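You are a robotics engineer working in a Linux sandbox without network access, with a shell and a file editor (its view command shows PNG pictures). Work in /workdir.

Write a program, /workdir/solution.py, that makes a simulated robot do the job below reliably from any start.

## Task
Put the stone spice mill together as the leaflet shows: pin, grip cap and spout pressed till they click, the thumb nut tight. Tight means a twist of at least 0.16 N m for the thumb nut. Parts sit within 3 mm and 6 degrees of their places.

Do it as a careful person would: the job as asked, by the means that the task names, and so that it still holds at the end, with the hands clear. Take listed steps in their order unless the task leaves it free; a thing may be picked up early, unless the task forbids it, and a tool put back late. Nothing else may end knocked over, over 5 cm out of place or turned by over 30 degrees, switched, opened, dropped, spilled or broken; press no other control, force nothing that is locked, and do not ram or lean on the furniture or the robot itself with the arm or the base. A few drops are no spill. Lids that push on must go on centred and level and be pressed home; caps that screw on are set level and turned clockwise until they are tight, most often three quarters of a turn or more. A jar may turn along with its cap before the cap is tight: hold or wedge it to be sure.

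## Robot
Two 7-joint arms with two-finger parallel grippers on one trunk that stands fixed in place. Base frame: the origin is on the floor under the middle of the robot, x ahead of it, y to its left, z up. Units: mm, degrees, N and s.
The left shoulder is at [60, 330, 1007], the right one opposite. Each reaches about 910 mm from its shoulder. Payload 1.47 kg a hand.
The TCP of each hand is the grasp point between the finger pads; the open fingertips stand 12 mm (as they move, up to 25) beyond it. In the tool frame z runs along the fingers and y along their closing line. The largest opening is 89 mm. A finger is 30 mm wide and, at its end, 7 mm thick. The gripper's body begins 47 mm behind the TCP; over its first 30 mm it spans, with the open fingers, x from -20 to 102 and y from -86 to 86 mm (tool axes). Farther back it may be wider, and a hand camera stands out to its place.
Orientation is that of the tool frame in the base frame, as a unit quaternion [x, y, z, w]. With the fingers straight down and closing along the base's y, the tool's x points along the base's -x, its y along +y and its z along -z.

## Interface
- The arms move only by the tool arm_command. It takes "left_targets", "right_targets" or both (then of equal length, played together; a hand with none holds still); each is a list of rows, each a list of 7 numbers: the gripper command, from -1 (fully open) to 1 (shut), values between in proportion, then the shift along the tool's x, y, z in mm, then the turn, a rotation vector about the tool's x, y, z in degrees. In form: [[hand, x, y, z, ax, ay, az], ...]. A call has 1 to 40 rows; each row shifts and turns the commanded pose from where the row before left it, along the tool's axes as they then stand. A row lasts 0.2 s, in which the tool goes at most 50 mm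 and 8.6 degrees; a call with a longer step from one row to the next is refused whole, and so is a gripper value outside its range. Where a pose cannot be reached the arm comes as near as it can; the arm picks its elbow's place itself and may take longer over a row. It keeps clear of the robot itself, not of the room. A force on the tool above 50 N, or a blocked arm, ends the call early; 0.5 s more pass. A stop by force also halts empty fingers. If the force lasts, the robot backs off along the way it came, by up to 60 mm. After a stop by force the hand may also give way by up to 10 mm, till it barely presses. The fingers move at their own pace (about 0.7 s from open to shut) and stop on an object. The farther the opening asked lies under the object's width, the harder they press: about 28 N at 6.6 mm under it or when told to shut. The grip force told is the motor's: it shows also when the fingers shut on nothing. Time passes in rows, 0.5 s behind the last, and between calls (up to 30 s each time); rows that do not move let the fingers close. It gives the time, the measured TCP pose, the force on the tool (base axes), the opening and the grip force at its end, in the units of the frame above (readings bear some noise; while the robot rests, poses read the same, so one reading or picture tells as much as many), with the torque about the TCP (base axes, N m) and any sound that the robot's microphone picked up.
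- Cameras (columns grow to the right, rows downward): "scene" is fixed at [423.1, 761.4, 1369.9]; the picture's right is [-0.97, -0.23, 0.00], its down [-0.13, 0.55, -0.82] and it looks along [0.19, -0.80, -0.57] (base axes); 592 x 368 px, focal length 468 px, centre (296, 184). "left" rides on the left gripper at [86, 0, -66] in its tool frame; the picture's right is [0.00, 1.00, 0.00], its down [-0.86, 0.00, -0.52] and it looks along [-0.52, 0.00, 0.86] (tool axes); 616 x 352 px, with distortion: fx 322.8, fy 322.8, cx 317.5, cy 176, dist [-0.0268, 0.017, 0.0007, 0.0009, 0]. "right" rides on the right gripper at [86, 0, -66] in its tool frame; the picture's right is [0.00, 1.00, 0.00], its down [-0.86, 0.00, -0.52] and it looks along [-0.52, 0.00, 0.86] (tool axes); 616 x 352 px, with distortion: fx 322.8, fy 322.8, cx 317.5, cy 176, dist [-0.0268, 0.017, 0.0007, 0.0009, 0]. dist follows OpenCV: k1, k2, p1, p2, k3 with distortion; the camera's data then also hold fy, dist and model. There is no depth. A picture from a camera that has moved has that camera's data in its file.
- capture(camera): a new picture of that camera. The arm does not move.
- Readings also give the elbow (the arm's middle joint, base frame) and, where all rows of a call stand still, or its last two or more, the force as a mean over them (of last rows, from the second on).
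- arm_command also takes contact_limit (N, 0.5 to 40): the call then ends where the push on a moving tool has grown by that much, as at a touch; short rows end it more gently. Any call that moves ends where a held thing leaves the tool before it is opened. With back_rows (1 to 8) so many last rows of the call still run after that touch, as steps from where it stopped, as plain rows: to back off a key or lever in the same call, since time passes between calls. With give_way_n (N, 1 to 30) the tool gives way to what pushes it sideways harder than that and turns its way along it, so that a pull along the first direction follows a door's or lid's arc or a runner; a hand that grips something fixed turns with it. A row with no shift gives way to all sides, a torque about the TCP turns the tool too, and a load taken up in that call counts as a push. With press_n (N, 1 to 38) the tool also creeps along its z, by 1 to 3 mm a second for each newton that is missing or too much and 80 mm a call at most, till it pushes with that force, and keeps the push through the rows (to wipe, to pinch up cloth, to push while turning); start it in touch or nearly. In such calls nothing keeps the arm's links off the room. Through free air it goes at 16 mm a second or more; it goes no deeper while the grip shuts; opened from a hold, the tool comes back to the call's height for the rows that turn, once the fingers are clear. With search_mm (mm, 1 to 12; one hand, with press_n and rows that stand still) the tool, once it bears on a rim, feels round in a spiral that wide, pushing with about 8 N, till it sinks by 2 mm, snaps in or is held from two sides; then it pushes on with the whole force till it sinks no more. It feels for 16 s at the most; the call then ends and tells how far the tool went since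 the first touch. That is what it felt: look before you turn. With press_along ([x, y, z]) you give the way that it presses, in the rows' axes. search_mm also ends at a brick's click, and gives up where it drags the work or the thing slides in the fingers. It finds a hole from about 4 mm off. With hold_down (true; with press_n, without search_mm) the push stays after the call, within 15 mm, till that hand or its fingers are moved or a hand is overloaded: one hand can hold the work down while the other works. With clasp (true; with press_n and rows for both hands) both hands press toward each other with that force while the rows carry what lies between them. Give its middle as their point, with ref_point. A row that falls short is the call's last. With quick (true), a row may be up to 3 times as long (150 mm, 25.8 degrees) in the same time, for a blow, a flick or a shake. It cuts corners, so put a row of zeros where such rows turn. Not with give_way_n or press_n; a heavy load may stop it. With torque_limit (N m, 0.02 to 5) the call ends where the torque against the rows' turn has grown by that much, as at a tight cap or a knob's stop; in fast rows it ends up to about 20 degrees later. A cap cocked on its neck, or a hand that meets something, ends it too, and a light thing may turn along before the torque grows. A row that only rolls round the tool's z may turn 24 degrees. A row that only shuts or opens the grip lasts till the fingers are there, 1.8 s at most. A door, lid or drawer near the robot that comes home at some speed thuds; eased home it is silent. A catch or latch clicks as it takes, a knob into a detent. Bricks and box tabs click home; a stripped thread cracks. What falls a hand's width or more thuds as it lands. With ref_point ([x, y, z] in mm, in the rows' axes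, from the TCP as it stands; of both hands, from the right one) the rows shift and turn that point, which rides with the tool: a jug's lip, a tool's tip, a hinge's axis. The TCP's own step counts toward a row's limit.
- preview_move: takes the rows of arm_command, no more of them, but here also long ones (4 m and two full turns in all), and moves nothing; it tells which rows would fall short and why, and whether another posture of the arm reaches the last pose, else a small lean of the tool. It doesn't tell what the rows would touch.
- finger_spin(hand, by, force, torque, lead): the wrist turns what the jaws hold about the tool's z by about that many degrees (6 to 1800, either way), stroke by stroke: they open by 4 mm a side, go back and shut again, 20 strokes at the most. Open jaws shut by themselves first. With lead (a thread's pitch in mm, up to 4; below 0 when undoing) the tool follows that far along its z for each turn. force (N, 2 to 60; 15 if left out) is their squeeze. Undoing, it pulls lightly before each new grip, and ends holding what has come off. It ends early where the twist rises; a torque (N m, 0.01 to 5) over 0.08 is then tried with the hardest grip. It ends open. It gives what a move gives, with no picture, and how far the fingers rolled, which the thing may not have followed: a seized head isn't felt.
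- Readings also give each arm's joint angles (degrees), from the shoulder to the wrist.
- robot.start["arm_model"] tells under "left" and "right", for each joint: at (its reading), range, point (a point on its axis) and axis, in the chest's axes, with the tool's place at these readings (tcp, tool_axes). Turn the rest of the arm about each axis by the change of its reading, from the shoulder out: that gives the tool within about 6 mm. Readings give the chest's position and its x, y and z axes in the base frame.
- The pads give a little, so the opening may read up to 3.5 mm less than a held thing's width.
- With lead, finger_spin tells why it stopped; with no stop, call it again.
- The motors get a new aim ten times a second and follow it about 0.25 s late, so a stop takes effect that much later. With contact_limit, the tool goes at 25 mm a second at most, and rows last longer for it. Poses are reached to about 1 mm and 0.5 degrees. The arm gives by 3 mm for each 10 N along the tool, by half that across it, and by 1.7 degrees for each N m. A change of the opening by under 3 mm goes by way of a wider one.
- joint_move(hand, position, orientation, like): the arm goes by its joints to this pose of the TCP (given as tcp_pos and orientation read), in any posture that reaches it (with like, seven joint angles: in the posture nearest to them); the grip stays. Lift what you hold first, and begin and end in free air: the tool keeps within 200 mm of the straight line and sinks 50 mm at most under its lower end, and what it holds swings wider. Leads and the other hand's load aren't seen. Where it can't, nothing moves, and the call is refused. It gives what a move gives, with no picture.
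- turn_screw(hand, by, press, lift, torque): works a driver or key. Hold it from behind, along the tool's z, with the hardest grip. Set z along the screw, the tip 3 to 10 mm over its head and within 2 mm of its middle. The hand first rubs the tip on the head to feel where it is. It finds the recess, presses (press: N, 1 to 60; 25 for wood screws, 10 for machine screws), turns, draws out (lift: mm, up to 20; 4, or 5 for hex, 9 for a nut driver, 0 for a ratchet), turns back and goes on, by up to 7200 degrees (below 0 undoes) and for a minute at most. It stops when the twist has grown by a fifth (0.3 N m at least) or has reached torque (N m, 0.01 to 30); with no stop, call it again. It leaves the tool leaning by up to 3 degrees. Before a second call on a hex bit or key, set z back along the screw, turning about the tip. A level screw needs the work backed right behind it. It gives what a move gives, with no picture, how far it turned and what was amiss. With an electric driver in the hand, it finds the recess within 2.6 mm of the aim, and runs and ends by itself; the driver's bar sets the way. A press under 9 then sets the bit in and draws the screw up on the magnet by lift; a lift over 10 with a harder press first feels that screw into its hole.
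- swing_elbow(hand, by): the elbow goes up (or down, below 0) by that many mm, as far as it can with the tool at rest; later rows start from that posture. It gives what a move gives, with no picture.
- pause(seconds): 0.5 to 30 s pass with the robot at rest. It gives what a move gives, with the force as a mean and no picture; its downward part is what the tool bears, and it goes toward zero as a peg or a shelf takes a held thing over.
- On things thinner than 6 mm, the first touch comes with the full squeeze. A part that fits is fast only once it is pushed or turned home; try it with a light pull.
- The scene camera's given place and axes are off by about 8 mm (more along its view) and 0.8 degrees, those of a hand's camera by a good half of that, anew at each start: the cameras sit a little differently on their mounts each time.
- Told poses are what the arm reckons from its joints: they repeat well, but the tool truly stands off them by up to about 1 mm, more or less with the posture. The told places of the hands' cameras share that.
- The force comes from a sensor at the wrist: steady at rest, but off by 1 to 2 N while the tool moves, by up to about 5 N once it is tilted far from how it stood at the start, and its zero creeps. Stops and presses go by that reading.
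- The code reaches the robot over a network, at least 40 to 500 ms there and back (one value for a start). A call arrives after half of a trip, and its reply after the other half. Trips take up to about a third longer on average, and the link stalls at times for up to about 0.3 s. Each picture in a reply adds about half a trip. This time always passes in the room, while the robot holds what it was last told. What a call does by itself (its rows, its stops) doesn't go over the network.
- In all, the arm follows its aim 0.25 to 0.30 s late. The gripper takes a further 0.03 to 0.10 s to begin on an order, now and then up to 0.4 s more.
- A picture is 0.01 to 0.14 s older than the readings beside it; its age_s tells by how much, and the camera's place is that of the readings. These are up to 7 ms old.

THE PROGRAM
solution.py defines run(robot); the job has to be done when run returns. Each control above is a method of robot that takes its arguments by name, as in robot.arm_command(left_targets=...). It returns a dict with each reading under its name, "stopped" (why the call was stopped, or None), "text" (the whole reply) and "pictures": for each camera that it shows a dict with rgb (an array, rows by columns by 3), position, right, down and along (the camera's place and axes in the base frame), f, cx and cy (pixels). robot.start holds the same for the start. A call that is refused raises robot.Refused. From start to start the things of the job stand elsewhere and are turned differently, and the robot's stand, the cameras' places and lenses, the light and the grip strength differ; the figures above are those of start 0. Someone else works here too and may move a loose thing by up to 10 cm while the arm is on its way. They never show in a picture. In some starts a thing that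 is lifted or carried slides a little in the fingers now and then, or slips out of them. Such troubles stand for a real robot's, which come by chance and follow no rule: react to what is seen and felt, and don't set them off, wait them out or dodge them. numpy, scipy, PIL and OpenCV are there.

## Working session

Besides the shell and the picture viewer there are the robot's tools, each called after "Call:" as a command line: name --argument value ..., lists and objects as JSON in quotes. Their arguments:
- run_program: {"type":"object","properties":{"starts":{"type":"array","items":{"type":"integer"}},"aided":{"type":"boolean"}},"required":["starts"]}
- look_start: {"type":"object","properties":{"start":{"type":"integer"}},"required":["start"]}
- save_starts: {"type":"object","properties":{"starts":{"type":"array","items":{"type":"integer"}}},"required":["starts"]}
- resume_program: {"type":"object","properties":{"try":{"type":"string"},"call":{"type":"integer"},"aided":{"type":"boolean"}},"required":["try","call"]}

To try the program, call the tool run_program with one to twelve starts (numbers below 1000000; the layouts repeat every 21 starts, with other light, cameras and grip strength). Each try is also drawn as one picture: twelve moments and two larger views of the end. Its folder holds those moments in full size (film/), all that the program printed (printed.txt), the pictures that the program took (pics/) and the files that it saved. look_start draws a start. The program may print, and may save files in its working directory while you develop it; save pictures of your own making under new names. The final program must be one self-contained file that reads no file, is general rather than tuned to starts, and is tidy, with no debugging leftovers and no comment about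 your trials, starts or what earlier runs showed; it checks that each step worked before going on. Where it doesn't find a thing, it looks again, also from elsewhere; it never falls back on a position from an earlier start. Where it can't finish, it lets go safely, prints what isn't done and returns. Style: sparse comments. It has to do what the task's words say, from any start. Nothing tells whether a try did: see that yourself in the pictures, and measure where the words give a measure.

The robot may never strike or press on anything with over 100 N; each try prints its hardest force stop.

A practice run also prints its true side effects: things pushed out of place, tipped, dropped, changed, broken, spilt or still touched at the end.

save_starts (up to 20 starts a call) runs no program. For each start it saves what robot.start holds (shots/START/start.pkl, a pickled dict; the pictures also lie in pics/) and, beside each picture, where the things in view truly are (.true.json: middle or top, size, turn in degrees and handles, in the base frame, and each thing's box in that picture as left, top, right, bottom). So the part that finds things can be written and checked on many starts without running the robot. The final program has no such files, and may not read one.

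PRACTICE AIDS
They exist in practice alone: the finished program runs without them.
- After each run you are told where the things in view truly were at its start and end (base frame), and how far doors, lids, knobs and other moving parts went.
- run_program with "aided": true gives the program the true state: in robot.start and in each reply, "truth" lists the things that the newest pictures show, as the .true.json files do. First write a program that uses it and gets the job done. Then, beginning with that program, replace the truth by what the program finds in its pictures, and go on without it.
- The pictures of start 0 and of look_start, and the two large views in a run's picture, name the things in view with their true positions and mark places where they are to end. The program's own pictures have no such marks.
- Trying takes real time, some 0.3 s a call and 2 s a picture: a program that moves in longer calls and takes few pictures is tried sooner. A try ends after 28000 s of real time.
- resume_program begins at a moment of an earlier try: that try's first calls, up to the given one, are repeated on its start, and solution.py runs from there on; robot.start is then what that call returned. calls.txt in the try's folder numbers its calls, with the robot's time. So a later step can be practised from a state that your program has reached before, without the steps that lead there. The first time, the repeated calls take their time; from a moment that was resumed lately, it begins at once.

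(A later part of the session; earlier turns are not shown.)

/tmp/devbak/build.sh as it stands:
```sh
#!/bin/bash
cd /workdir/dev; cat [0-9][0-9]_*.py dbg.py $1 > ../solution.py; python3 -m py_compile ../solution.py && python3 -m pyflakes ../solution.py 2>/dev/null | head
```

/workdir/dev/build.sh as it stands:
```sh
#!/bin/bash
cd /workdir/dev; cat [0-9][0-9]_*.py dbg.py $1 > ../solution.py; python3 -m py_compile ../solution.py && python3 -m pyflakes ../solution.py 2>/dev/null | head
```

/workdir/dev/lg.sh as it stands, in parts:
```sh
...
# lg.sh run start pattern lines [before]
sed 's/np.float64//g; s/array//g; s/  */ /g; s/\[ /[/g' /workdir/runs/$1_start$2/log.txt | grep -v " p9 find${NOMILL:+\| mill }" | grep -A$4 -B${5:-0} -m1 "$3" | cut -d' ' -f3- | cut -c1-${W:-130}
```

View /workdir/runs/030_start109/film.png

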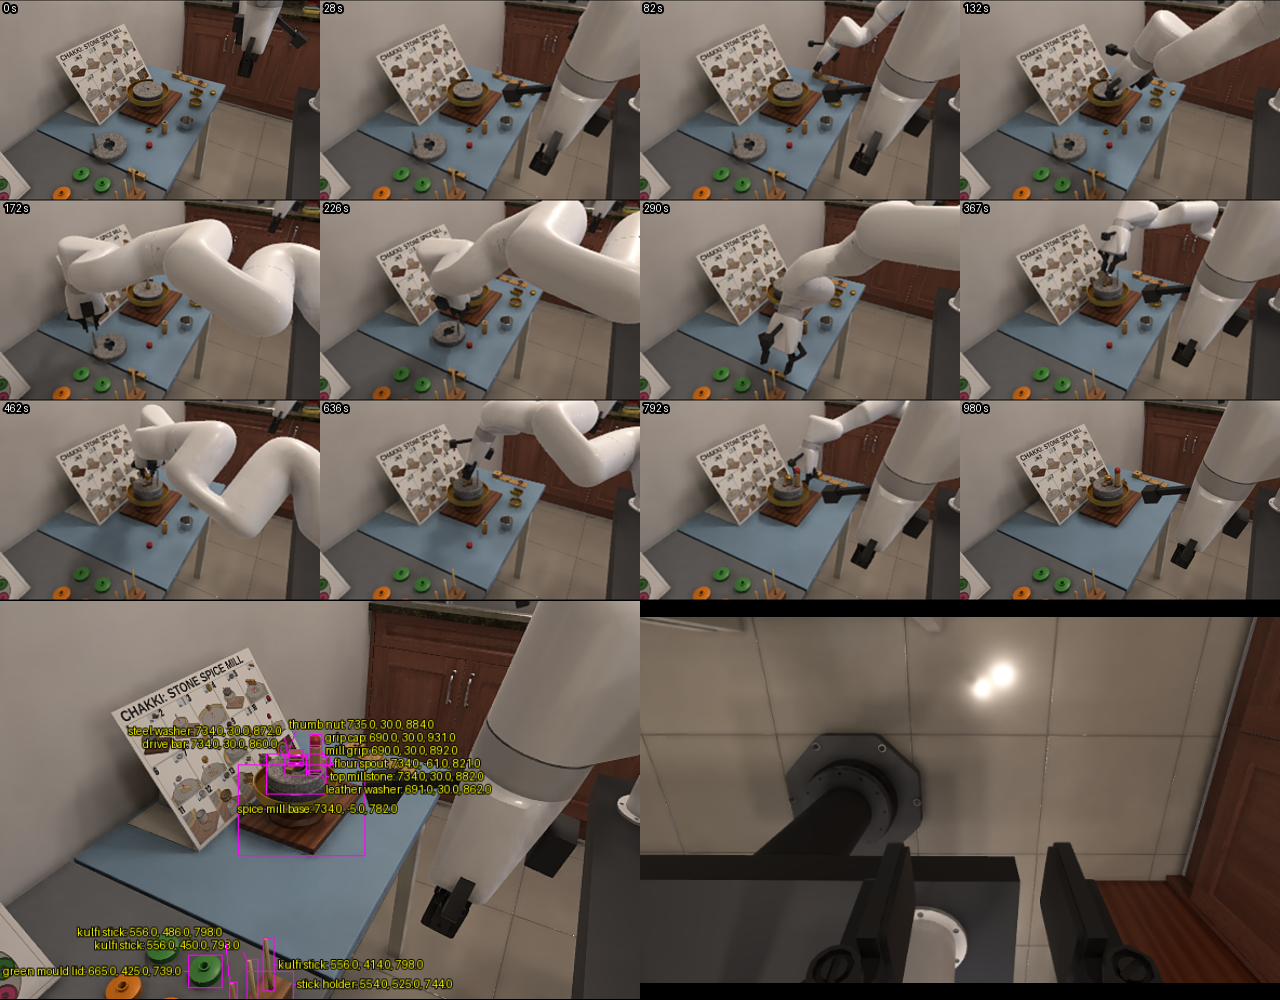

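```bash
cd /workdir/runs/030_start114; ls . film | head -40; ls pics | wc -l; grep -n "joint_move" calls.txt; cat printed.txt; sed -n 88,104p calls.txt
```

```text
.:
calls.txt
film
film.png
pics
printed.txt
solution.py

film:
00_0s.png
01_29s.png
02_84s.png
03_115s.png
04_150s.png
05_199s.png
06_237s.png
07_311s.png
08_395s.png
09_491s.png
10_609s.png
11_754s.png
138
86:86 243.7 s joint_move
172:172 501.2 s joint_move
225:225 625.7 s joint_move
thumb nut: it found no way there; nothing moved
grip cap: the grip cap slipped out of the fingers
The mill is assembled.
88 248.1 s capture
89 258.4 s arm_command
90 263.6 s arm_command
91 263.7 s capture
92 266.6 s arm_command
93 268.3 s arm_command
94 269.9 s arm_command
95 275.7 s arm_command
96 275.8 s capture
97 279.4 s arm_command
98 281.6 s arm_command
99 281.7 s capture
100 286.7 s arm_command
101 286.8 s capture
102 289.8 s arm_command
103 294.1 s arm_command
104 296.9 s arm_command
```

```bash
cd /workdir/dev; ./build.sh
```

```text
(no output)
```

Call:
run_program --starts '[114,117,118,119,120,121,122,123,124,125,133,139]' --aided true

```text
start 114: the program ran to its end; ended at 764 s after 278 calls; force stops 0; side effects: none; picture: runs/031_start114/film.png
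truly, at the start (base frame, mm): spice mill base middle [685.0, 59.0, 782.0], turned -90.0 degrees; top millstone middle [721.0, 295.0, 778.0], turned -67.0 degrees; brass spacer middle [567.0, 210.0, 738.0], turned 11.0 degrees; drive bar middle [607.0, 311.0, 740.0], turned -72.0 degrees; steel washer middle [720.0, -229.0, 745.0], turned -93.0 degrees; leather washer middle [655.0, -226.0, 745.0], turned -93.0 degrees; mill grip middle [534.0, 163.0, 757.0], turned 97.0 degrees; flour cup middle [869.0, -211.0, 748.0], turned -72.0 degrees; flour sieve middle [728.0, -129.0, 740.0], turned -70.0 degrees; pivot pin middle [790.0, -233.0, 773.0], turned 177.0 degrees; thumb nut middle [543.0, -29.0, 739.0], turned -108.0 degrees; grip cap middle [554.0, 293.0, 739.0], turned 10.0 degrees; flour spout middle [552.0, -160.0, 739.0], turned 100.0 degrees; kulfi stick middle [556.0, 464.0, 798.0], turned -90.0 degrees; kulfi stick middle [556.0, 500.0, 798.0], turned -90.0 degrees; kulfi stick middle [556.0, 536.0, 798.0], turned -90.0 degrees
truly, at the end (base frame, mm): spice mill base middle [685.0, 59.0, 782.0], turned -90.0 degrees; top millstone middle [684.0, 94.0, 882.0], turned -89.0 degrees; drive bar middle [684.0, 94.0, 860.0], turned -90.0 degrees; steel washer middle [685.0, 95.0, 872.0], turned 63.0 degrees; leather washer middle [640.0, 93.0, 862.0], turned -130.0 degrees; mill grip middle [641.0, 94.0, 892.0], turned 93.0 degrees; flour cup middle [685.0, -25.0, 766.0], turned -12.0 degrees; flour sieve middle [684.0, -25.0, 787.0], turned 45.0 degrees; thumb nut middle [685.0, 94.0, 884.0], turned 173.0 degrees; grip cap middle [640.0, 94.0, 931.0], turned -9.0 degrees; flour spout middle [685.0, 4.0, 821.0], turned -89.0 degrees; kulfi stick middle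 [556.0, 464.0, 798.0], turned -90.0 degrees; kulfi stick middle [556.0, 500.0, 798.0], turned -90.0 degrees; kulfi stick middle [556.0, 536.0, 798.0], turned -90.0 degrees; kulfi stick middle [556.0, 572.0, 798.0], turned -90.0 degrees; kulfi stick middle [556.0, 608.0, 798.0], turned -90.0 degrees
thumb nut: the thumb nut is not where it should be
flour sieve: the flour sieve slipped out of the fingers
flour sieve: the flour sieve slipped out of the fingers
flour spout: the flour spout slipped out of the fingers
The mill is assembled.

start 117: the program ran to its end; ended at 701 s after 227 calls; force stops 0; side effects: none; picture: runs/031_start117/film.png
truly, at the start (base frame, mm): spice mill base middle [699.0, 44.0, 782.0], turned -92.0 degrees; top millstone middle [709.0, 260.0, 778.0], turned -87.0 degrees; brass spacer middle [539.0, 148.0, 738.0], turned 146.0 degrees; drive bar middle [527.0, 336.0, 740.0], turned 101.0 degrees; steel washer middle [750.0, -223.0, 745.0], turned -85.0 degrees; leather washer middle [685.0, -228.0, 745.0], turned -85.0 degrees; mill grip middle [601.0, 237.0, 757.0], turned -104.0 degrees; flour cup middle [771.0, -138.0, 748.0], turned -17.0 degrees; flour sieve middle [670.0, -150.0, 740.0], turned -90.0 degrees; pivot pin middle [820.0, -217.0, 773.0], turned -175.0 degrees; thumb nut middle [543.0, 99.0, 739.0], turned -158.0 degrees; grip cap middle [546.0, -25.0, 739.0], turned 66.0 degrees; flour spout middle [587.0, -140.0, 739.0], turned 144.0 degrees; kulfi stick middle [556.0, 464.0, 798.0], turned -90.0 degrees; kulfi stick middle [556.0, 500.0, 798.0], turned -90.0 degrees; kulfi stick middle [556.0, 536.0, 798.0], turned -90.0 degrees
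truly, at the end (base frame, mm): spice mill base middle [699.0, 44.0, 782.0], turned -92.0 degrees; top millstone middle [700.0, 79.0, 882.0], turned -91.0 degrees; drive bar middle [700.0, 79.0, 860.0], turned 89.0 degrees; leather washer middle [656.0, 80.0, 862.0], turned -129.0 degrees; mill grip middle [655.0, 81.0, 892.0], turned -111.0 degrees; flour cup middle [697.0, -39.0, 766.0], turned 40.0 degrees; flour sieve middle [697.0, -39.0, 787.0], turned -32.0 degrees; thumb nut middle [700.0, 79.0, 884.0], turned 101.0 degrees; grip cap middle [656.0, 81.0, 931.0], turned 75.0 degrees; flour spout middle [698.0, -11.0, 821.0], turned -91.0 degrees; kulfi stick middle [556.0, 464.0, 798.0], turned -90.0 degrees; kulfi stick middle [556.0, 500.0, 798.0], turned -90.0 degrees; kulfi stick middle [556.0, 536.0, 798.0], turned -90.0 degrees; kulfi stick middle [556.0, 572.0, 798.0], turned -90.0 degrees; kulfi stick middle [556.0, 608.0, 798.0], turned -90.0 degrees; stick holder middle [554.0, 575.0, 744.0], turned -90.0 degrees
thumb nut: the thumb nut is not where it should be
The mill is assembled.

start 118: the program ran to its end; ended at 753 s after 262 calls; force stops 0; side effects: none; picture: runs/031_start118/film.png
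truly, at the start (base frame, mm): spice mill base middle [702.0, 69.0, 782.0], turned 92.0 degrees; top millstone middle [801.0, 361.0, 778.0], turned 76.0 degrees; brass spacer middle [517.0, -75.0, 738.0], turned 123.0 degrees; drive bar middle [667.0, 260.0, 740.0], turned -84.0 degrees; steel washer middle [752.0, -212.0, 745.0], turned -94.0 degrees; leather washer middle [687.0, -208.0, 745.0], turned -94.0 degrees; mill grip middle [768.0, 248.0, 757.0], turned 97.0 degrees; flour cup middle [692.0, -115.0, 748.0], turned -64.0 degrees; flour sieve middle [578.0, -145.0, 740.0], turned -57.0 degrees; pivot pin middle [822.0, -217.0, 773.0], turned 176.0 degrees; thumb nut middle [567.0, 0.0, 739.0], turned -178.0 degrees; grip cap middle [529.0, 50.0, 739.0], turned 63.0 degrees; flour spout middle [597.0, 248.0, 739.0], turned -151.0 degrees; kulfi stick middle [556.0, 464.0, 798.0], turned -90.0 degrees; kulfi stick middle [556.0, 500.0, 798.0], turned -90.0 degrees; kulfi stick middle [556.0, 536.0, 798.0], turned -90.0 degrees
truly, at the end (base frame, mm): spice mill base middle [702.0, 69.0, 782.0], turned 92.0 degrees; top millstone middle [704.0, 34.0, 882.0], turned 92.0 degrees; drive bar middle [703.0, 34.0, 860.0], turned -88.0 degrees; steel washer middle [703.0, 34.0, 872.0], turned -90.0 degrees; leather washer middle [748.0, 35.0, 862.0], turned -128.0 degrees; mill grip middle [749.0, 36.0, 892.0], turned 88.0 degrees; flour sieve middle [699.0, 153.0, 787.0], turned -83.0 degrees; thumb nut middle [703.0, 34.0, 884.0], turned 93.0 degrees; grip cap middle [748.0, 35.0, 931.0], turned 71.0 degrees; flour spout middle [700.0, 124.0, 821.0], turned 91.0 degrees; kulfi stick middle [556.0, 464.0, 798.0], turned -90.0 degrees; kulfi stick middle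 [556.0, 500.0, 798.0], turned -90.0 degrees; kulfi stick middle [556.0, 536.0, 798.0], turned -90.0 degrees; kulfi stick middle [556.0, 572.0, 798.0], turned -90.0 degrees; kulfi stick middle [556.0, 608.0, 798.0], turned -90.0 degrees; stick holder middle [554.0, 575.0, 744.0], turned -90.0 degrees
top stone: the left arm is too cramped
top stone: the left hand fell short
top stone: the left hand fell short
top stone: the left hand fell short
The mill is assembled.

start 119: the program ran to its end; ended at 684 s after 242 calls; force stops 0; side effects: none; picture: runs/031_start119/film.png
truly, at the start (base frame, mm): spice mill base middle [702.0, 21.0, 782.0], turned -84.0 degrees; top millstone middle [764.0, 306.0, 778.0], turned -178.0 degrees; brass spacer middle [775.0, 192.0, 738.0], turned -3.0 degrees; drive bar middle [540.0, -99.0, 740.0], turned -132.0 degrees; steel washer middle [675.0, -273.0, 745.0], turned -93.0 degrees; leather washer middle [610.0, -270.0, 745.0], turned -93.0 degrees; mill grip middle [580.0, 215.0, 757.0], turned 42.0 degrees; flour cup middle [757.0, -167.0, 748.0], turned 33.0 degrees; flour sieve middle [660.0, -164.0, 740.0], turned 100.0 degrees; pivot pin middle [745.0, -276.0, 773.0], turned 177.0 degrees; thumb nut middle [539.0, 43.0, 739.0], turned 151.0 degrees; grip cap middle [645.0, 184.0, 739.0], turned -166.0 degrees; flour spout middle [529.0, -170.0, 739.0], turned 166.0 degrees; kulfi stick middle [556.0, 414.0, 798.0], turned -90.0 degrees
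truly, at the end (base frame, mm): spice mill base middle [701.0, 21.0, 782.0], turned -84.0 degrees; top millstone middle [696.0, 56.0, 882.0], turned -84.0 degrees; drive bar middle [697.0, 56.0, 860.0], turned -84.0 degrees; steel washer middle [698.0, 55.0, 872.0], turned -139.0 degrees; leather washer middle [653.0, 52.0, 862.0], turned -123.0 degrees; mill grip middle [652.0, 51.0, 892.0], turned 45.0 degrees; flour cup middle [709.0, -62.0, 766.0], turned 98.0 degrees; flour sieve middle [709.0, -62.0, 787.0], turned 166.0 degrees; thumb nut middle [698.0, 56.0, 884.0], turned 77.0 degrees; grip cap middle [653.0, 51.0, 931.0], turned 180.0 degrees; flour spout middle [706.0, -34.0, 821.0], turned -85.0 degrees; green mould lid middle [665.0, 425.0, 739.0], turned 180.0 degrees; orange mould lid middle [665.0, 505.0, 739.0], turned 180.0 degrees
top stone: the way to the top stone is blocked
The mill is assembled.

start 120: the program ran to its end; ended at 659 s after 239 calls; force stops 0; side effects: none; picture: runs/031_start120/film.png
truly, at the start (base frame, mm): spice mill base middle [666.0, 66.0, 782.0], turned -141.0 degrees; top millstone middle [848.0, 237.0, 778.0], turned 142.0 degrees; brass spacer middle [591.0, 172.0, 738.0], turned -50.0 degrees; drive bar middle [668.0, 271.0, 740.0], turned -146.0 degrees; steel washer middle [472.0, -169.0, 745.0], turned -136.0 degrees; leather washer middle [427.0, -123.0, 745.0], turned -136.0 degrees; mill grip middle [628.0, 214.0, 757.0], turned 21.0 degrees; flour cup middle [489.0, -30.0, 748.0], turned 69.0 degrees; flour sieve middle [359.0, -31.0, 740.0], turned -143.0 degrees; pivot pin middle [521.0, -219.0, 773.0], turned 134.0 degrees; thumb nut middle [406.0, 12.0, 739.0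], turned -55.0 degrees; grip cap middle [670.0, 350.0, 739.0], turned -25.0 degrees; flour spout middle [515.0, 141.0, 739.0], turned 159.0 degrees; parts rest middle [469.0, -166.0, 743.0], turned 134.0 degrees
truly, at the end (base frame, mm): spice mill base middle [666.0, 66.0, 782.0], turned -141.0 degrees; top millstone middle [694.0, 90.0, 882.0], turned -140.0 degrees; drive bar middle [693.0, 89.0, 860.0], turned -140.0 degrees; steel washer middle [693.0, 89.0, 872.0], turned -103.0 degrees; mill grip middle [665.0, 123.0, 892.0], turned 3.0 degrees; flour cup middle [601.0, 14.0, 766.0], turned 136.0 degrees; flour sieve middle [601.0, 14.0, 787.0], turned -79.0 degrees; thumb nut middle [693.0, 89.0, 884.0], turned -175.0 degrees; grip cap middle [666.0, 123.0, 931.0], turned -45.0 degrees; flour spout middle [623.0, 31.0, 821.0], turned -141.0 degrees; parts rest middle [469.0, -166.0, 743.0], turned 134.0 degrees
flour sieve: the flour sieve is not where it should be
The mill is assembled.

start 121: the program ran to its end; ended at 642 s after 215 calls; force stops 0; side effects: none; picture: runs/031_start121/film.png
truly, at the start (base frame, mm): spice mill base middle [690.0, 107.0, 782.0], turned -90.0 degrees; top millstone middle [743.0, 342.0, 778.0], turned -69.0 degrees; brass spacer middle [633.0, 259.0, 738.0], turned 170.0 degrees; drive bar middle [527.0, 301.0, 740.0], turned -102.0 degrees; steel washer middle [679.0, -151.0, 745.0], turned -91.0 degrees; leather washer middle [614.0, -149.0, 745.0], turned -91.0 degrees; mill grip middle [534.0, 132.0, 757.0], turned 126.0 degrees; flour cup middle [778.0, -81.0, 748.0], turned -89.0 degrees; flour sieve middle [653.0, -74.0, 740.0], turned -9.0 degrees; pivot pin middle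 [749.0, -152.0, 773.0], turned 179.0 degrees; thumb nut middle [548.0, 83.0, 739.0], turned -93.0 degrees; grip cap middle [635.0, 309.0, 739.0], turned -160.0 degrees; flour spout middle [548.0, -48.0, 739.0], turned 1.0 degrees; parts rest middle [674.0, -150.0, 743.0], turned 179.0 degrees; kulfi stick middle [556.0, 514.0, 798.0], turned -90.0 degrees
truly, at the end (base frame, mm): spice mill base middle [690.0, 107.0, 782.0], turned -90.0 degrees; top millstone middle [690.0, 142.0, 882.0], turned -91.0 degrees; drive bar middle [690.0, 142.0, 860.0], turned -90.0 degrees; leather washer middle [646.0, 143.0, 862.0], turned -42.0 degrees; flour cup middle [690.0, 24.0, 766.0], turned -30.0 degrees; flour sieve middle [690.0, 24.0, 787.0], turned 36.0 degrees; thumb nut middle [690.0, 142.0, 884.0], turned 169.0 degrees; grip cap middle [646.0, 142.0, 931.0], turned -175.0 degrees; flour spout middle [690.0, 52.0, 821.0], turned -90.0 degrees; kulfi stick middle [556.0, 514.0, 798.0], turned -90.0 degrees; kulfi stick middle [556.0, 550.0, 798.0], turned -90.0 degrees; green mould lid middle [665.0, 525.0, 739.0], turned 180.0 degrees
The mill is assembled.

start 122: the program ran to its end; ended at 647 s after 236 calls; force stops 0; side effects: none; picture: runs/031_start122/film.png
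truly, at the start (base frame, mm): spice mill base middle [720.0, 70.0, 782.0], turned -131.0 degrees; top millstone middle [909.0, 220.0, 778.0], turned -114.0 degrees; brass spacer middle [803.0, 352.0, 738.0], turned 179.0 degrees; drive bar middle [725.0, 311.0, 740.0], turned -29.0 degrees; steel washer middle [566.0, -191.0, 745.0], turned -136.0 degrees; leather washer middle [522.0, -144.0, 745.0], turned -136.0 degrees; mill grip middle [578.0, 115.0, 757.0], turned 148.0 degrees; flour cup middle [622.0, -107.0, 748.0], turned 130.0 degrees; flour sieve middle [549.0, -25.0, 740.0], turned -94.0 degrees; pivot pin middle [615.0, -241.0, 773.0], turned 134.0 degrees; thumb nut middle [372.0, -24.0, 739.0], turned -117.0 degrees; grip cap middle [669.0, 243.0, 739.0], turned 104.0 degrees; flour spout middle [509.0, 66.0, 739.0], turned -154.0 degrees; parts rest middle [563.0, -187.0, 743.0], turned 134.0 degrees
truly, at the end (base frame, mm): spice mill base middle [720.0, 71.0, 782.0], turned -131.0 degrees; top millstone middle [742.0, 99.0, 882.0], turned -130.0 degrees; drive bar middle [742.0, 98.0, 860.0], turned 50.0 degrees; steel washer middle [743.0, 98.0, 872.0], turned -97.0 degrees; leather washer middle [708.0, 127.0, 862.0], turned -174.0 degrees; mill grip middle [708.0, 126.0, 892.0], turned 142.0 degrees; flour cup middle [665.0, 7.0, 766.0], turned 149.0 degrees; flour sieve middle [666.0, 8.0, 787.0], turned -90.0 degrees; thumb nut middle [742.0, 97.0, 884.0], turned -174.0 degrees; grip cap middle [708.0, 127.0, 931.0], turned 104.0 degrees; flour spout middle [683.0, 29.0, 821.0], turned -131.0 degrees; parts rest middle [563.0, -187.0, 743.0], turned 134.0 degrees
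The mill is assembled.

start 123: the program ran to its end; ended at 616 s after 219 calls; force stops 0; side effects: none; picture: runs/031_start123/film.png
truly, at the start (base frame, mm): spice mill base middle [664.0, 3.0, 782.0], turned -91.0 degrees; top millstone middle [759.0, 244.0, 778.0], turned -76.0 degrees; brass spacer middle [621.0, 234.0, 738.0], turned 24.0 degrees; drive bar middle [594.0, 185.0, 740.0], turned 17.0 degrees; steel washer middle [790.0, -273.0, 745.0], turned -80.0 degrees; leather washer middle [726.0, -284.0, 745.0], turned -80.0 degrees; mill grip middle [640.0, 329.0, 757.0], turned 8.0 degrees; flour cup middle [524.0, -24.0, 748.0], turned -74.0 degrees; flour sieve middle [664.0, -175.0, 740.0], turned -81.0 degrees; pivot pin middle [859.0, -261.0, 773.0], turned -170.0 degrees; thumb nut middle [554.0, -302.0, 739.0], turned 83.0 degrees; grip cap middle [548.0, 261.0, 739.0], turned -7.0 degrees; flour spout middle [582.0, -213.0, 739.0], turned 35.0 degrees; kulfi stick middle [556.0, 414.0, 798.0], turned -90.0 degrees; kulfi stick middle [556.0, 450.0, 798.0], turned -90.0 degrees; kulfi stick middle [556.0, 486.0, 798.0], turned -90.0 degrees
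truly, at the end (base frame, mm): spice mill base middle [663.0, 3.0, 782.0], turned -91.0 degrees; top millstone middle [663.0, 38.0, 882.0], turned -92.0 degrees; drive bar middle [663.0, 38.0, 860.0], turned -92.0 degrees; steel washer middle [664.0, 38.0, 872.0], turned 75.0 degrees; leather washer middle [619.0, 40.0, 862.0], turned -1.0 degrees; mill grip middle [618.0, 40.0, 892.0], turned -35.0 degrees; flour cup middle [662.0, -80.0, 766.0], turned -30.0 degrees; flour sieve middle [662.0, -80.0, 787.0], turned -42.0 degrees; thumb nut middle [664.0, 38.0, 884.0], turned 34.0 degrees; grip cap middle [619.0, 40.0, 931.0], turned -19.0 degrees; flour spout middle [662.0, -52.0, 821.0], turned -91.0 degrees; kulfi stick middle [556.0, 414.0, 798.0], turned -90.0 degrees; kulfi stick middle [556.0, 450.0, 798.0], turned -90.0 degrees; kulfi stick middle [556.0, 486.0, 798.0], turned -90.0 degrees; kulfi stick middle [556.0, 522.0, 798.0], turned -90.0 degrees; kulfi stick middle [556.0, 558.0, 798.0], turned -90.0 degrees
The mill is assembled.

start 124: the program ran to its end; ended at 739 s after 250 calls; force stops 0; side effects: none; picture: runs/031_start124/film.png
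truly, at the start (base frame, mm): spice mill base middle [691.0, -7.0, 782.0], turned -92.0 degrees; top millstone middle [756.0, 236.0, 778.0], turned -77.0 degrees; brass spacer middle [566.0, 192.0, 738.0], turned -61.0 degrees; drive bar middle [594.0, 298.0, 740.0], turned 69.0 degrees; steel washer middle [698.0, -278.0, 745.0], turned -97.0 degrees; leather washer middle [633.0, -270.0, 745.0], turned -97.0 degrees; mill grip middle [632.0, 238.0, 757.0], turned 74.0 degrees; flour cup middle [785.0, -199.0, 748.0], turned -75.0 degrees; flour sieve middle [539.0, 18.0, 740.0], turned 175.0 degrees; pivot pin middle [767.0, -287.0, 773.0], turned 173.0 degrees; thumb nut middle [887.0, -272.0, 739.0], turned -72.0 degrees; grip cap middle [511.0, 312.0, 739.0], turned -164.0 degrees; flour spout middle [546.0, -186.0, 739.0], turned -53.0 degrees; kulfi stick middle [556.0, 414.0, 798.0], turned -90.0 degrees; kulfi stick middle [556.0, 450.0, 798.0], turned -90.0 degrees; kulfi stick middle [556.0, 486.0, 798.0], turned -90.0 degrees
truly, at the end (base frame, mm): spice mill base middle [691.0, -7.0, 782.0], turned -92.0 degrees; top millstone middle [692.0, 28.0, 882.0], turned -91.0 degrees; drive bar middle [692.0, 28.0, 860.0], turned 89.0 degrees; steel washer middle [692.0, 29.0, 872.0], turned -153.0 degrees; leather washer middle [649.0, 29.0, 862.0], turned -137.0 degrees; mill grip middle [648.0, 30.0, 892.0], turned 63.0 degrees; flour sieve middle [689.0, -90.0, 787.0], turned -170.0 degrees; thumb nut middle [692.0, 28.0, 884.0], turned -129.0 degrees; grip cap middle [648.0, 29.0, 931.0], turned 170.0 degrees; flour spout middle [690.0, -62.0, 821.0], turned -92.0 degrees; kulfi stick middle [556.0, 414.0, 798.0], turned -90.0 degrees; kulfi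 stick middle [556.0, 450.0, 798.0], turned -90.0 degrees; stick holder middle [554.0, 525.0, 744.0], turned -90.0 degrees; green mould lid middle [665.0, 425.0, 739.0], turned 180.0 degrees
brass spacer: the brass spacer slipped out of the fingers
flour sieve: the flour sieve slipped out of the fingers
The mill is assembled.

start 125: the program ran to its end; ended at 699 s after 244 calls; force stops 0; side effects: none; picture: runs/031_start125/film.png
truly, at the start (base frame, mm): spice mill base middle [711.0, -5.0, 782.0], turned -89.0 degrees; top millstone middle [723.0, 206.0, 778.0], turned -80.0 degrees; brass spacer middle [655.0, 314.0, 738.0], turned 51.0 degrees; drive bar middle [580.0, 233.0, 740.0], turned 69.0 degrees; steel washer middle [695.0, -260.0, 745.0], turned -93.0 degrees; leather washer middle [630.0, -257.0, 745.0], turned -93.0 degrees; mill grip middle [538.0, 93.0, 757.0], turned -17.0 degrees; flour cup middle [724.0, -184.0, 748.0], turned -101.0 degrees; flour sieve middle [569.0, -126.0, 740.0], turned -93.0 degrees; pivot pin middle [765.0, -263.0, 773.0], turned 177.0 degrees; thumb nut middle [833.0, -303.0, 739.0], turned 151.0 degrees; grip cap middle [514.0, 202.0, 739.0], turned -140.0 degrees; flour spout middle [563.0, 24.0, 739.0], turned 120.0 degrees; kulfi stick middle [556.0, 414.0, 798.0], turned -90.0 degrees
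truly, at the end (base frame, mm): spice mill base middle [711.0, -5.0, 782.0], turned -89.0 degrees; top millstone middle [709.0, 29.0, 882.0], turned -91.0 degrees; drive bar middle [710.0, 30.0, 860.0], turned 89.0 degrees; leather washer middle [666.0, 30.0, 862.0], turned -136.0 degrees; mill grip middle [665.0, 30.0, 892.0], turned -2.0 degrees; flour cup middle [712.0, -90.0, 766.0], turned -40.0 degrees; flour sieve middle [712.0, -90.0, 787.0], turned -30.0 degrees; thumb nut middle [711.0, 30.0, 884.0], turned 119.0 degrees; grip cap middle [665.0, 30.0, 931.0], turned -149.0 degrees; flour spout middle [712.0, -61.0, 821.0], turned -89.0 degrees; kulfi stick middle [556.0, 414.0, 798.0], turned -90.0 degrees; kulfi stick middle [556.0, 450.0, 798.0], turned -90.0 degrees; stick holder middle [554.0, 525.0, 744.0], turned -90.0 degrees; green mould lid middle [665.0, 425.0, 739.0], turned 180.0 degrees; orange mould lid middle [665.0, 505.0, 739.0], turned 180.0 degrees
flour spout: the flour spout is not where it should be
The mill is assembled.

start 133: the program ran to its end; ended at 650 s after 241 calls; force stops 0; side effects: none; picture: runs/031_start133/film.png
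truly, at the start (base frame, mm): spice mill base middle [697.0, 66.0, 782.0], turned -132.0 degrees; top millstone middle [910.0, 209.0, 778.0], turned -118.0 degrees; brass spacer middle [636.0, 214.0, 738.0], turned 87.0 degrees; drive bar middle [583.0, 146.0, 740.0], turned -129.0 degrees; steel washer middle [534.0, -130.0, 745.0], turned -135.0 degrees; leather washer middle [488.0, -85.0, 745.0], turned -135.0 degrees; mill grip middle [693.0, 247.0, 757.0], turned 105.0 degrees; flour cup middle [685.0, -315.0, 748.0], turned -6.0 degrees; flour sieve middle [411.0, -17.0, 740.0], turned 78.0 degrees; pivot pin middle [584.0, -180.0, 773.0], turned 135.0 degrees; thumb nut middle [496.0, 32.0, 739.0], turned 74.0 degrees; grip cap middle [825.0, 368.0, 739.0], turned -5.0 degrees; flour spout middle [569.0, -52.0, 739.0], turned -54.0 degrees; parts rest middle [531.0, -127.0, 743.0], turned 135.0 degrees
truly, at the end (base frame, mm): spice mill base middle [697.0, 66.0, 782.0], turned -132.0 degrees; top millstone middle [719.0, 93.0, 882.0], turned -131.0 degrees; drive bar middle [720.0, 93.0, 860.0], turned -131.0 degrees; steel washer middle [721.0, 93.0, 872.0], turned -92.0 degrees; leather washer middle [686.0, 122.0, 862.0], turned -48.0 degrees; mill grip middle [686.0, 122.0, 892.0], turned 96.0 degrees; flour sieve middle [641.0, 4.0, 787.0], turned 66.0 degrees; thumb nut middle [720.0, 92.0, 884.0], turned -31.0 degrees; grip cap middle [686.0, 122.0, 931.0], turned -21.0 degrees; flour spout middle [659.0, 25.0, 821.0], turned -132.0 degrees; parts rest middle [531.0, -127.0, 743.0], turned 135.0 degrees
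thumb nut: the thumb nut is not where it should be
The mill is assembled.

start 139: the program ran to its end; ended at 2921 s after 1085 calls; force stops 0; side effects: none; picture: runs/031_start139/film.png
truly, at the start (base frame, mm): spice mill base middle [702.0, 69.0, 782.0], turned 92.0 degrees; top millstone middle [801.0, 361.0, 778.0], turned 76.0 degrees; brass spacer middle [517.0, -75.0, 738.0], turned 123.0 degrees; drive bar middle [667.0, 260.0, 740.0], turned -84.0 degrees; steel washer middle [752.0, -212.0, 745.0], turned -94.0 degrees; leather washer middle [687.0, -208.0, 745.0], turned -94.0 degrees; mill grip middle [768.0, 248.0, 757.0], turned 97.0 degrees; flour cup middle [692.0, -115.0, 748.0], turned -64.0 degrees; flour sieve middle [578.0, -145.0, 740.0], turned -57.0 degrees; pivot pin middle [822.0, -217.0, 773.0], turned 176.0 degrees; thumb nut middle [567.0, 0.0, 739.0], turned -178.0 degrees; grip cap middle [529.0, 50.0, 739.0], turned 63.0 degrees; flour spout middle [597.0, 248.0, 739.0], turned -151.0 degrees; kulfi stick middle [556.0, 464.0, 798.0], turned -90.0 degrees; kulfi stick middle [556.0, 500.0, 798.0], turned -90.0 degrees; kulfi stick middle [556.0, 536.0, 798.0], turned -90.0 degrees
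truly, at the end (base frame, mm): spice mill base middle [703.0, 68.0, 782.0], turned 91.0 degrees; top millstone middle [706.0, 34.0, 882.0], turned 89.0 degrees; drive bar middle [705.0, 33.0, 860.0], turned -91.0 degrees; steel washer middle [705.0, 34.0, 872.0], turned -86.0 degrees; leather washer middle [749.0, 33.0, 862.0], turned -134.0 degrees; mill grip middle [750.0, 33.0, 892.0], turned 86.0 degrees; flour cup middle [701.0, 153.0, 766.0], turned -144.0 degrees; flour sieve middle [702.0, 152.0, 787.0], turned -84.0 degrees; thumb nut middle [704.0, 33.0, 884.0], turned 170.0 degrees; grip cap middle [750.0, 33.0, 931.0], turned 68.0 degrees; flour spout middle [702.0, 124.0, 821.0], turned 91.0 degrees
top stone: the left arm is too cramped
top stone: the left arm is too cramped
top stone: the left arm is too cramped
top stone: the left hand fell short
thumb nut: the thumb nut slipped out of the fingers
thumb nut: the thumb nut does not come tight
thumb nut: the thumb nut does not come tight
thumb nut: the thumb nut does not come tight
thumb nut: the thumb nut does not come tight
thumb nut: the thumb nut does not come tight
The mill is assembled.
```

```bash
cd /workdir/dev; for s in 118 139; do echo == $s; grep -n "plan stone\|TROUBLE\|pick stone\|slid\|aside\|put down\|down stone" ../runs/031_start$s/log.txt | sed 's/np.float64//g; s/array//g; s/  */ /g' | cut -c1-150 | head -24; done; echo; sed 's/np.float64//g; s/array//g; s/  */ /g; s/\[ /[/g' ../runs/031_start139/log.txt | grep -A400 -m1 "plan nut" | grep -v " stroke \| mill \| tighten" | cut -c1-150 | head -60
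```

```text
== 118
33:116s #42 p15 plan stone 34.8 stone (('left', 4, 49, -15), 60) (([558., 342., 730.]), 0) False
34:128s #45 p16 pick stone [0.1 2.1 0. ] -1.0 0.8 true[-1.1 -0.8 -0.5] yaw1.2
37:143s #51 p17 aside stone 0 [-0.5 -0.2 1. ] [-0.1 -0.1 -5.3]
38:147s #52 p17 plan stone 9.2 stone (('left', 3, 28, 195), -104) None False
39:155s #54 p17 TROUBLE stone the left arm is too cramped 
41:163s #58 p18 plan stone 15.2 stone (('left', 3, 28, 195), -104) None False
42:172s #60 p18 TROUBLE stone the left hand fell short 
44:179s #64 p19 plan stone 18.4 stone (('left', 5, 42, 180), -120) None False
45:186s #66 p19 TROUBLE stone the left hand fell short 
47:192s #70 p20 plan stone 21.3 stone (('left', 3, 28, 195), -104) None False
48:201s #72 p20 TROUBLE stone the left hand fell short 
50:208s #76 p21 plan stone 22.5 stone (('right', 2, 42, -8), 2) None False
51:228s #81 p22 pick stone [ 2.1 -1.3 0. ] 0.8 0.7 true[-1. 0.3 -0.5] yaw-0.8
55:249s #87 p23 down stone [-0.3 -0.2 0.1] [-1.1 0.5 -4.3] False
62:269s #96 p27 pick stone [-0.9 -1.3 0. ] -1.1 0.74 true[-0.3 0.6 -0. ] yaw0.3
== 139
32:115s #42 p15 plan stone 35.0 stone (('left', 4, 49, -15), 60) (([552., 341., 731.]), 0) False
33:129s #46 p16 pick stone [0.7 1.9 0. ] 1.2 0.79 true[-1.5 0.4 -1.1] yaw-1.1
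36:144s #52 p17 aside stone 0 [-1.1 -0.5 0.5] [ 0.7 0.1 -5.1]
37:148s #53 p17 plan stone 9.2 stone (('left', 3, 28, 195), -104) None False
38:155s #54 p17 TROUBLE stone the left arm is too cramped 
40:162s #58 p18 plan stone 15.1 stone (('left', 3, 28, 195), -104) None False
41:172s #60 p18 TROUBLE stone the left arm is too cramped 
43:179s #64 p19 plan stone 21.5 stone (('left', 3, 28, 195), -104) None False
44:189s #66 p19 TROUBLE stone the left arm is too cramped 
46:196s #70 p20 plan stone 16.8 stone (('left', 5, 42, 180), -120) None False
47:204s #72 p20 TROUBLE stone the left hand fell short 
49:209s #76 p21 plan stone 22.6 stone (('right', 4, 42, -15), -6) None False
50:228s #80 p22 pick stone [ 0.7 -1.5 0. ] -0.2 0.77 true[-1.6 0.1 -1.1] yaw-0.8
54:249s #86 p23 down stone [-0.4 -0.7 0.9] [ 1.7 0. -2.7] False
87:337s #126 p36 TROUBLE nut the thumb nut slipped out of the fingers 
96:406s #148 p43 aside nut 103 [ 0.2 -0.3 -0.5] [ 0.4 -0.5 0.3]
103:446s #165 p48 aside nut 20 [ 0.6 0.5 -0.1] [-0.2 0.1 0.3]
188:838s #312 p56 TROUBLE nut the thumb nut does not come tight 
312:1359s #518 p59 TROUBLE nut the thumb nut does not come tight 
423:1790s #699 p62 TROUBLE nut the thumb nut does not come tight 
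506:2206s #841 p65 TROUBLE nut the thumb nut does not come tight 
584:2617s #979 p68 TROUBLE nut the thumb nut does not come tight 

324s #120 p35 plan nut 0.5 nut (('right', 0, 21, 0), 27) None False
329s #122 p36 pick nut [-0.3 -0.1 0. ] 0.0 0.51 true[-0.7 -0.4 -1.1]
333s #124 p36 shut 28.1 [0.8 0.1 0.4] [0.5 -0.3 0. ]
337s #126 p36 TROUBLE nut the thumb nut slipped out of the fingers 
352s #133 p39 glimpse nut [([525., 26., 739.]), ([583., -152., 765.])]
361s #137 p41 checked nut 0.47 [524.6 25.7 747.9] 180 true d[-0.6 -1.7 -0.5] tilt180 wide 39
361s #137 p41 plan nut 60.4 nut (('left', 6, 49, (0.0)), 104) (([570., 331., 748.]), 103) False
388s #141 p42 pick nut [-0.6 -1.3 0. ] -3.0 0.46 true d[0. -0.4 -0.5] tilt180
392s #143 p42 shut 28.1 [0.4 -0.2 -0.4] [0.5 -0.3 0.3]
404s #147 p43 held nut [-0. -0. -0.2] 0.47 0.45 true[-8.4 0.3 -22.2] tilt103 xy[0.4 -0.2] 0.48
406s #148 p43 aside nut 103 [0.2 -0.3 -0.5] [0.4 -0.5 0.3]
421s #153 p44 glimpse nut [([565., 333., 743.])]
428s #157 p46 checked nut 0.71 [574.6 332.9 744.5] 90 true d[-1.2 1.3 -0.5] tilt90 wide 44
428s #157 p46 plan nut 33.3 nut (('left', 2, 49, (0.0)), 1) (([575., 331., 734.]), 20) False
434s #159 p47 pick nut [1.2 1.1 0. ] 0.7 0.43 true d[-2.3 0.3 -0.5] tilt90
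438s #161 p47 shut 27.6 [0.5 0.4 -0.5] [0.2 0.1 0.5]
443s #164 p48 held nut [0. 0. 0.4] 0.46 0.3 true[-4. 0.7 -6.2] tilt20 xy[-0.6 0.1] 0.40
446s #165 p48 aside nut 20 [0.6 0.5 -0.1] [-0.2 0.1 0.3]
452s #168 p49 glimpse nut [([576., 331., 739.])]
464s #173 p51 checked nut 0.54 [576. 330.8 731.1] 0 true d[-0. 1.2 -0.5] tilt0 wide 49
464s #173 p51 plan nut 0.0 nut (('left', 0, 14, 0), 0) None False
468s #175 p52 pick nut [1. 1.2 0. ] 0.0 0.52 true[-1. -0. -1.1]
473s #177 p52 shut 28.1 [0.4 0.1 0.2] [0. 0. 1.8]
480s #180 p53 held nut [0. 0.1 0.1] 0.5 0.49 true[-1.2 1.3 -0.7] xy[-0.1 0.2] 0.51
484s #181 p53 down nut [0.3 0.2 2.5] [0.8 0.1 1.1] False
486s #183 p54 placed nut 0.56 true[0.1 1.4 0.7]
486s #183 p54 strokes left 30 50 -80
838s #312 p56 fast False true[-0.6 -0.7 -6.4]
838s #312 p56 TROUBLE nut the thumb nut does not come tight 
844s #315 p57 strokes left 30 30 -80
1359s #518 p59 fast False true[0. -0.2 -6.4]
1359s #518 p59 TROUBLE nut the thumb nut does not come tight 
1365s #521 p60 strokes right 30 89 -36
1790s #699 p62 fast False true[-0.9 -0.4 -7.7]
1790s #699 p62 TROUBLE nut the thumb nut does not come tight 
1796s #702 p63 strokes left 30 30 -90
```

```bash
cd /workdir/dev; sed 's/np.float64//g; s/array//g; s/  */ /g; s/\[ /[/g' ../runs/031_start139/log.txt | grep -A400 -m1 "strokes left" | grep -v " mill " | cut -d' ' -f2,4- | cut -c1-90 | sed -n '14,50p'; echo ...;  sed 's/np.float64//g; s/array//g; s/  */ /g; s/\[ /[/g' ../runs/031_start139/log.txt | grep -B14 "fast True" | cut -d' ' -f2,4- | cut -c1-90; grep -h "strokes" ../runs/0{19,2[0-7],31}*/log.txt | awk '{print $6}' | sort -n | uniq -c | tr '\n' ' '
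```

```text
#211 stroke 1683 False 27.6 [2. 1.3 -0.3] [0.02 -0.13 0.04]
#213 stroke 1812 False 28.1 [-0.3 3.3 -0.1] [0.05 -0.08 0.05]
#215 stroke 1942 False 27.6 [-0.1 0.4 -0.2] [-0.03 -0.09 0.03]
#217 stroke 2072 False 27.1 [0.1 -0.9 0.1] [-0.08 -0.05 0.02]
#219 stroke 2202 False 27.1 [-1.4 0.6 -0.3] [0.04 -0.06 0.05]
#221 stroke 2242 True 27.1 [-0.3 0. 0. ] [-0.03 0.02 -0.03]
#224 tighten False 31.8 27.1 [-0.2 0.1 -0.1] [0.01 -0.1 -0.01]
#224 stroke 2282 False 27.1 [-0.2 0.1 -0.1] [0.01 -0.1 -0.01]
#226 stroke 2322 True 27.1 [-0.5 -0.3 0. ] [-0.01 -0.01 -0.03]
#229 tighten False 32.2 27.1 [-2.6 0.3 -0.1] [-0.04 0.03 -0.01]
#229 stroke 2362 False 27.1 [-2.6 0.3 -0.1] [-0.04 0.03 -0.01]
#231 stroke 2402 True 27.1 [-0.4 1.5 -0.1] [0.05 -0.06 -0.05]
#234 tighten True 8.2 27.1 [-0.7 0.7 0.1] [0.03 -0.06 -0.06]
#235 tighten False 40.0 28.1 [-0.5 -0.4 -0.9] [-0.03 -0.07 -0.03]
#235 stroke 2442 False 28.1 [-0.5 -0.4 -0.9] [-0.03 -0.07 -0.03]
#237 stroke 2482 True 27.1 [0.2 0.7 -0.1] [0.08 0.02 -0.01]
#240 tighten False 32.0 28.1 [0. 1. 0.] [-0.04 0.01 0.03]
#240 stroke 2522 False 28.1 [0. 1. 0.] [-0.04 0.01 0.03]
#242 stroke 2562 True 27.6 [0.5 -0.3 0.4] [-0.12 -0.03 -0.09]
#245 tighten True 4.1 27.6 [-0.5 0.1 0.3] [-0.09 0.01 -0.08]
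#246 tighten False 35.8 28.1 [-2.7 -0.1 0.8] [-0.06 0.07 -0.01]
#246 stroke 2602 False 28.1 [-2.7 -0.1 0.8] [-0.06 0.07 -0.01]
#248 stroke 2642 True 28.1 [-0.2 0.7 0.2] [0.09 -0.02 -0.05]
#251 tighten False 31.4 27.6 [-2. 1. 0.6] [0.08 0.1 0. ]
#251 stroke 2682 False 27.6 [-2. 1. 0.6] [0.08 0.1 0. ]
#253 stroke 2722 True 27.1 [0.1 0.4 0.4] [-0.07 -0.01 -0.07]
#256 tighten False 31.3 27.6 [0.5 0.2 0.1] [-0.04 -0.02 -0.02]
#256 stroke 2762 False 27.6 [0.5 0.2 0.1] [-0.04 -0.02 -0.02]
#258 stroke 2802 True 27.6 [-0.8 1.3 0.6] [0.03 0.01 -0.08]
#261 tighten False 32.0 28.1 [0. -0.2 1.1] [-0.02 0. -0.01]
#261 stroke 2842 False 28.1 [0. -0.2 1.1] [-0.02 0. -0.01]
#263 stroke 2882 True 27.1 [-0.1 0.5 0.4] [-0.06 0.01 -0.06]
#266 tighten False 31.7 28.1 [-0.7 -0.4 0.2] [-0.04 -0.01 -0.02]
#266 stroke 2922 False 28.1 [-0.7 -0.4 0.2] [-0.04 -0.01 -0.02]
#268 stroke 2962 True 28.1 [-0.9 0.7 0. ] [-0.03 -0.08 -0.07]
#271 tighten False 31.5 28.1 [-0.8 -0.3 -0.1] [-0.05 -0.01 -0.03]
#271 stroke 3002 False 28.1 [-0.8 -0.3 -0.1] [-0.05 -0.01 -0.03]
...
#996 stroke 350 True 28.1 [0.5 0.2 1.3] [-0.07 0.25 0.05]
#999 tighten False 31.8 27.6 [2.6 0.4 1. ] [-0.11 0.22 0.07]
#999 stroke 390 False 27.6 [2.6 0.4 1. ] [-0.11 0.22 0.07]
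#1001 stroke 430 True 27.1 [1.6 0.6 1.4] [-0.07 0.26 0.11]
#1004 tighten False 32.1 28.1 [2. 0. 1.] [-0.05 0.26 0.08]
#1004 stroke 470 False 28.1 [2. 0. 1.] [-0.05 0.26 0.08]
#1006 stroke 510 True 27.6 [1.7 1. 1.5] [-0.08 0.26 0.02]
#1009 tighten True 2.8 27.1 [1.9 -0.2 1. ] [-0.15 0.25 0.09]
#1010 tighten True 7.8 27.1 [1. 0.3 1.1] [-0.11 0.21 0.06]
#1011 tighten True 9.5 27.1 [1.4 0.2 1.3] [-0.14 0.22 0.05]
#1012 tighten True 12.3 27.1 [1.7 0.1 0.9] [-0.14 0.26 0.07]
#1013 tighten True 15.1 27.1 [1.8 0.7 1.2] [-0.11 0.24 0.07]
#1014 tighten True 17.4 27.1 [1.9 0.2 0.5] [-0.05 0.26 0.1 ]
#1014 stroke 550 True 27.1 [1.9 0.2 0.5] [-0.05 0.26 0.1 ]
#1018 fast True true[-0.2 -1.5 -7.3]
     43 0       8 6      16 12      19 18       3 24      10 30 
```

```bash
cd /workdir/dev; grep "^#5[2-9] \|^#6[0-6] " ../runs/031_start118/trace.txt | cut -c1-210; grep "^#22[2-9] " ../runs/031_start139/trace.txt | cut -c1-260
```

```text
#52 147.1 l n14 {} p[589.4 312.8 907.5] hd45 ln49 miss1.7 F[ 0.  -0.2  0.6] T[-0.03  0.03  0.02] w17.6 g0.0 q[24, 6, -12, 130, -75, 40, 118] []
#53 153.9 l n29 {} p[595.2 322.3 869.2] hd-105 ln28 miss3.5 F[-0.1  0.   0.2] T[ 0.01 -0.02  0.01] w21.6 g0.1 q[-11, 73, 6, 25, -160, -93, 65] []
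#54 155.2 l n3 {} p[595.2 322.2 869.2] hd-105 ln28 miss3.5 F[-0.2  0.   0.2] T[ 0.01 -0.03  0.02] w21.6 g0.1 q[-11, 73, 6, 25, -160, -93, 65] []
#55 156.5 l n10 {} p[592.8 321.2 890.9] hd-105 ln28 miss68.5 F[-0.3  0.  -0.1] T[-0.02 -0.04  0.02] w21.6 g0.0 q[-11, 70, 4, 26, -158, -94, 65] ['left hand out of reach, approached as far as the arm can: row 3 
#56 157.3 l n20 {} p[591.4 321.  903.8] hd-105 ln28 miss381.5 F[ 0.1 -0.1  0. ] T[0.02 0.   0.  ] w21.6 g0.1 q[-11, 70, 3, 25, -158, -96, 66] ['left hand out of reach, approached as far as the arm can: row 1 (r
#57 162.6 l n23 {} p[ 625.3   67.5 1062.4] hd-25 ln31 miss0.6 F[-0.2  0.1  0.2] T[ 0.   -0.02  0.  ] w21.6 g0.0 q[40, 43, -41, 45, -146, -68, 166] []
#59 168.1 l n21 {} p[ 608.7  216.4 1062.5] hd-71 ln29 miss253.9 F[-0.3  0.1  0.3] T[ 0.   -0.04  0.03] w21.6 g0.0 q[5, 54, -24, 25, -132, -95, 107] ['left hand out of reach, approached as far as the arm can: ro
#60 171.7 l n17 {} p[596.1 318.9 876.7] hd-103 ln28 miss9.8 F[-0.2  0.2  0.3] T[-0.02 -0.04  0.02] w21.6 g0.0 q[-8, 71, -12, 27, -143, -94, 62] ['left hand out of reach, approached as far as the arm can: row 15
#61 172.9 l n10 {} p[593.7 318.4 898.8] hd-103 ln28 miss68.2 F[0.  0.2 0.1] T[-0.02 -0.01  0.  ] w21.6 g0.0 q[-8, 70, -8, 27, -147, -96, 64] ['left hand out of reach, approached as far as the arm can: row 3 (ro
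#62 173.9 l n20 {} p[592.4 317.8 911. ] hd-103 ln28 miss373.9 F[ 0.1 -0.2  0.2] T[ 0.04  0.02 -0.01] w21.6 g0.2 q[-10, 68, -1, 27, -153, -95, 66] ['left hand out of reach, approached as far as the arm can: row 
#63 178.9 l n22 {} p[ 624.6   66.7 1062.9] hd-25 ln31 miss1.6 F[0.3 0.  0.2] T[ 0.    0.06 -0.02] w21.6 g0.0 q[39, 43, -39, 44, -147, -68, 166] []
#65 184.7 l n25 {} p[ 609.5  214.6 1062.9] hd-79 ln38 miss265.4 F[-0.1  0.   0.3] T[ 0.02 -0.01  0.01] w21.6 g0.0 q[1, 54, -18, 28, -127, -94, 98] ['left hand out of reach, approached as far as the arm can: row
#66 186.2 l n17 {} p[ 606.7  238.5 1025.1] hd-86 ln38 miss213.2 F[-0.2  0.1  0. ] T[-0.03 -0.02  0.03] w21.6 g0.1 q[-4, 57, -9, 30, -134, -94, 88] ['left hand out of reach, approached as far as the arm can: row
#222 633.5 l n5 {'quick': True} p[701.5  31.6 913.7] hd50 ln30 miss0.9 F[0.2 0.2 0. ] T[-0.02  0.02 -0.01] w35.5 g0.1 q[43, 52, -18, 56, -16, 70, 88] []
#223 635.1 l n4 {} p[701.2  31.1 914.2] hd50 ln30 miss0.5 F[-0.6  0.3  0.6] T[0.02 0.01 0.  ] w28.1 g19.9 q[43, 52, -18, 56, -16, 70, 88] []
#224 638.2 l n8 {'torque_limit': 0.28} p[700.2  32.3 914.6] hd18 ln30 miss0.8 F[-0.2  0.1 -0.1] T[ 0.01 -0.1  -0.01] w27.1 g20.1 q[40, 37, -13, 84, -22, 42, 63] []
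#225 640.2 l n6 {'quick': True} p[701.5  30.6 913.8] hd50 ln30 miss0.9 F[-0.4 -0.2 -0.2] T[ 0.06 -0.06 -0.02] w35.5 g0.1 q[44, 52, -19, 56, -16, 70, 88] []
#226 641.9 l n20 {'torque_limit': 0.15} p[701.   31.1 913.9] hd48 ln30 miss133.6 F[-0.5 -0.3  0. ] T[-0.01 -0.01 -0.03] w27.1 g9.8 q[44, 50, -18, 59, -17, 68, 86] ['stopped in row 5 (left hand): the torque grew by the amount asked; the commanded pose is now th
#227 643.8 l n5 {'quick': True} p[701.5  30.8 913.8] hd50 ln30 miss0.7 F[ 0.1  0.1 -0.3] T[ 0.02 -0.01 -0.01] w36.0 g0.2 q[44, 52, -19, 56, -16, 70, 87] []
#228 645.4 l n4 {} p[701.2  30.9 913.9] hd50 ln30 miss0.6 F[-1.1  0.7  0.1] T[0.06 0.03 0.01] w27.1 g20.0 q[44, 52, -19, 56, -16, 70, 87] []
#229 650.0 l n8 {'torque_limit': 0.28} p[700.4  32.2 913.6] hd18 ln30 miss0.8 F[-2.6  0.3 -0.1] T[-0.04  0.03 -0.01] w27.1 g19.6 q[40, 37, -13, 84, -22, 42, 63] []
```

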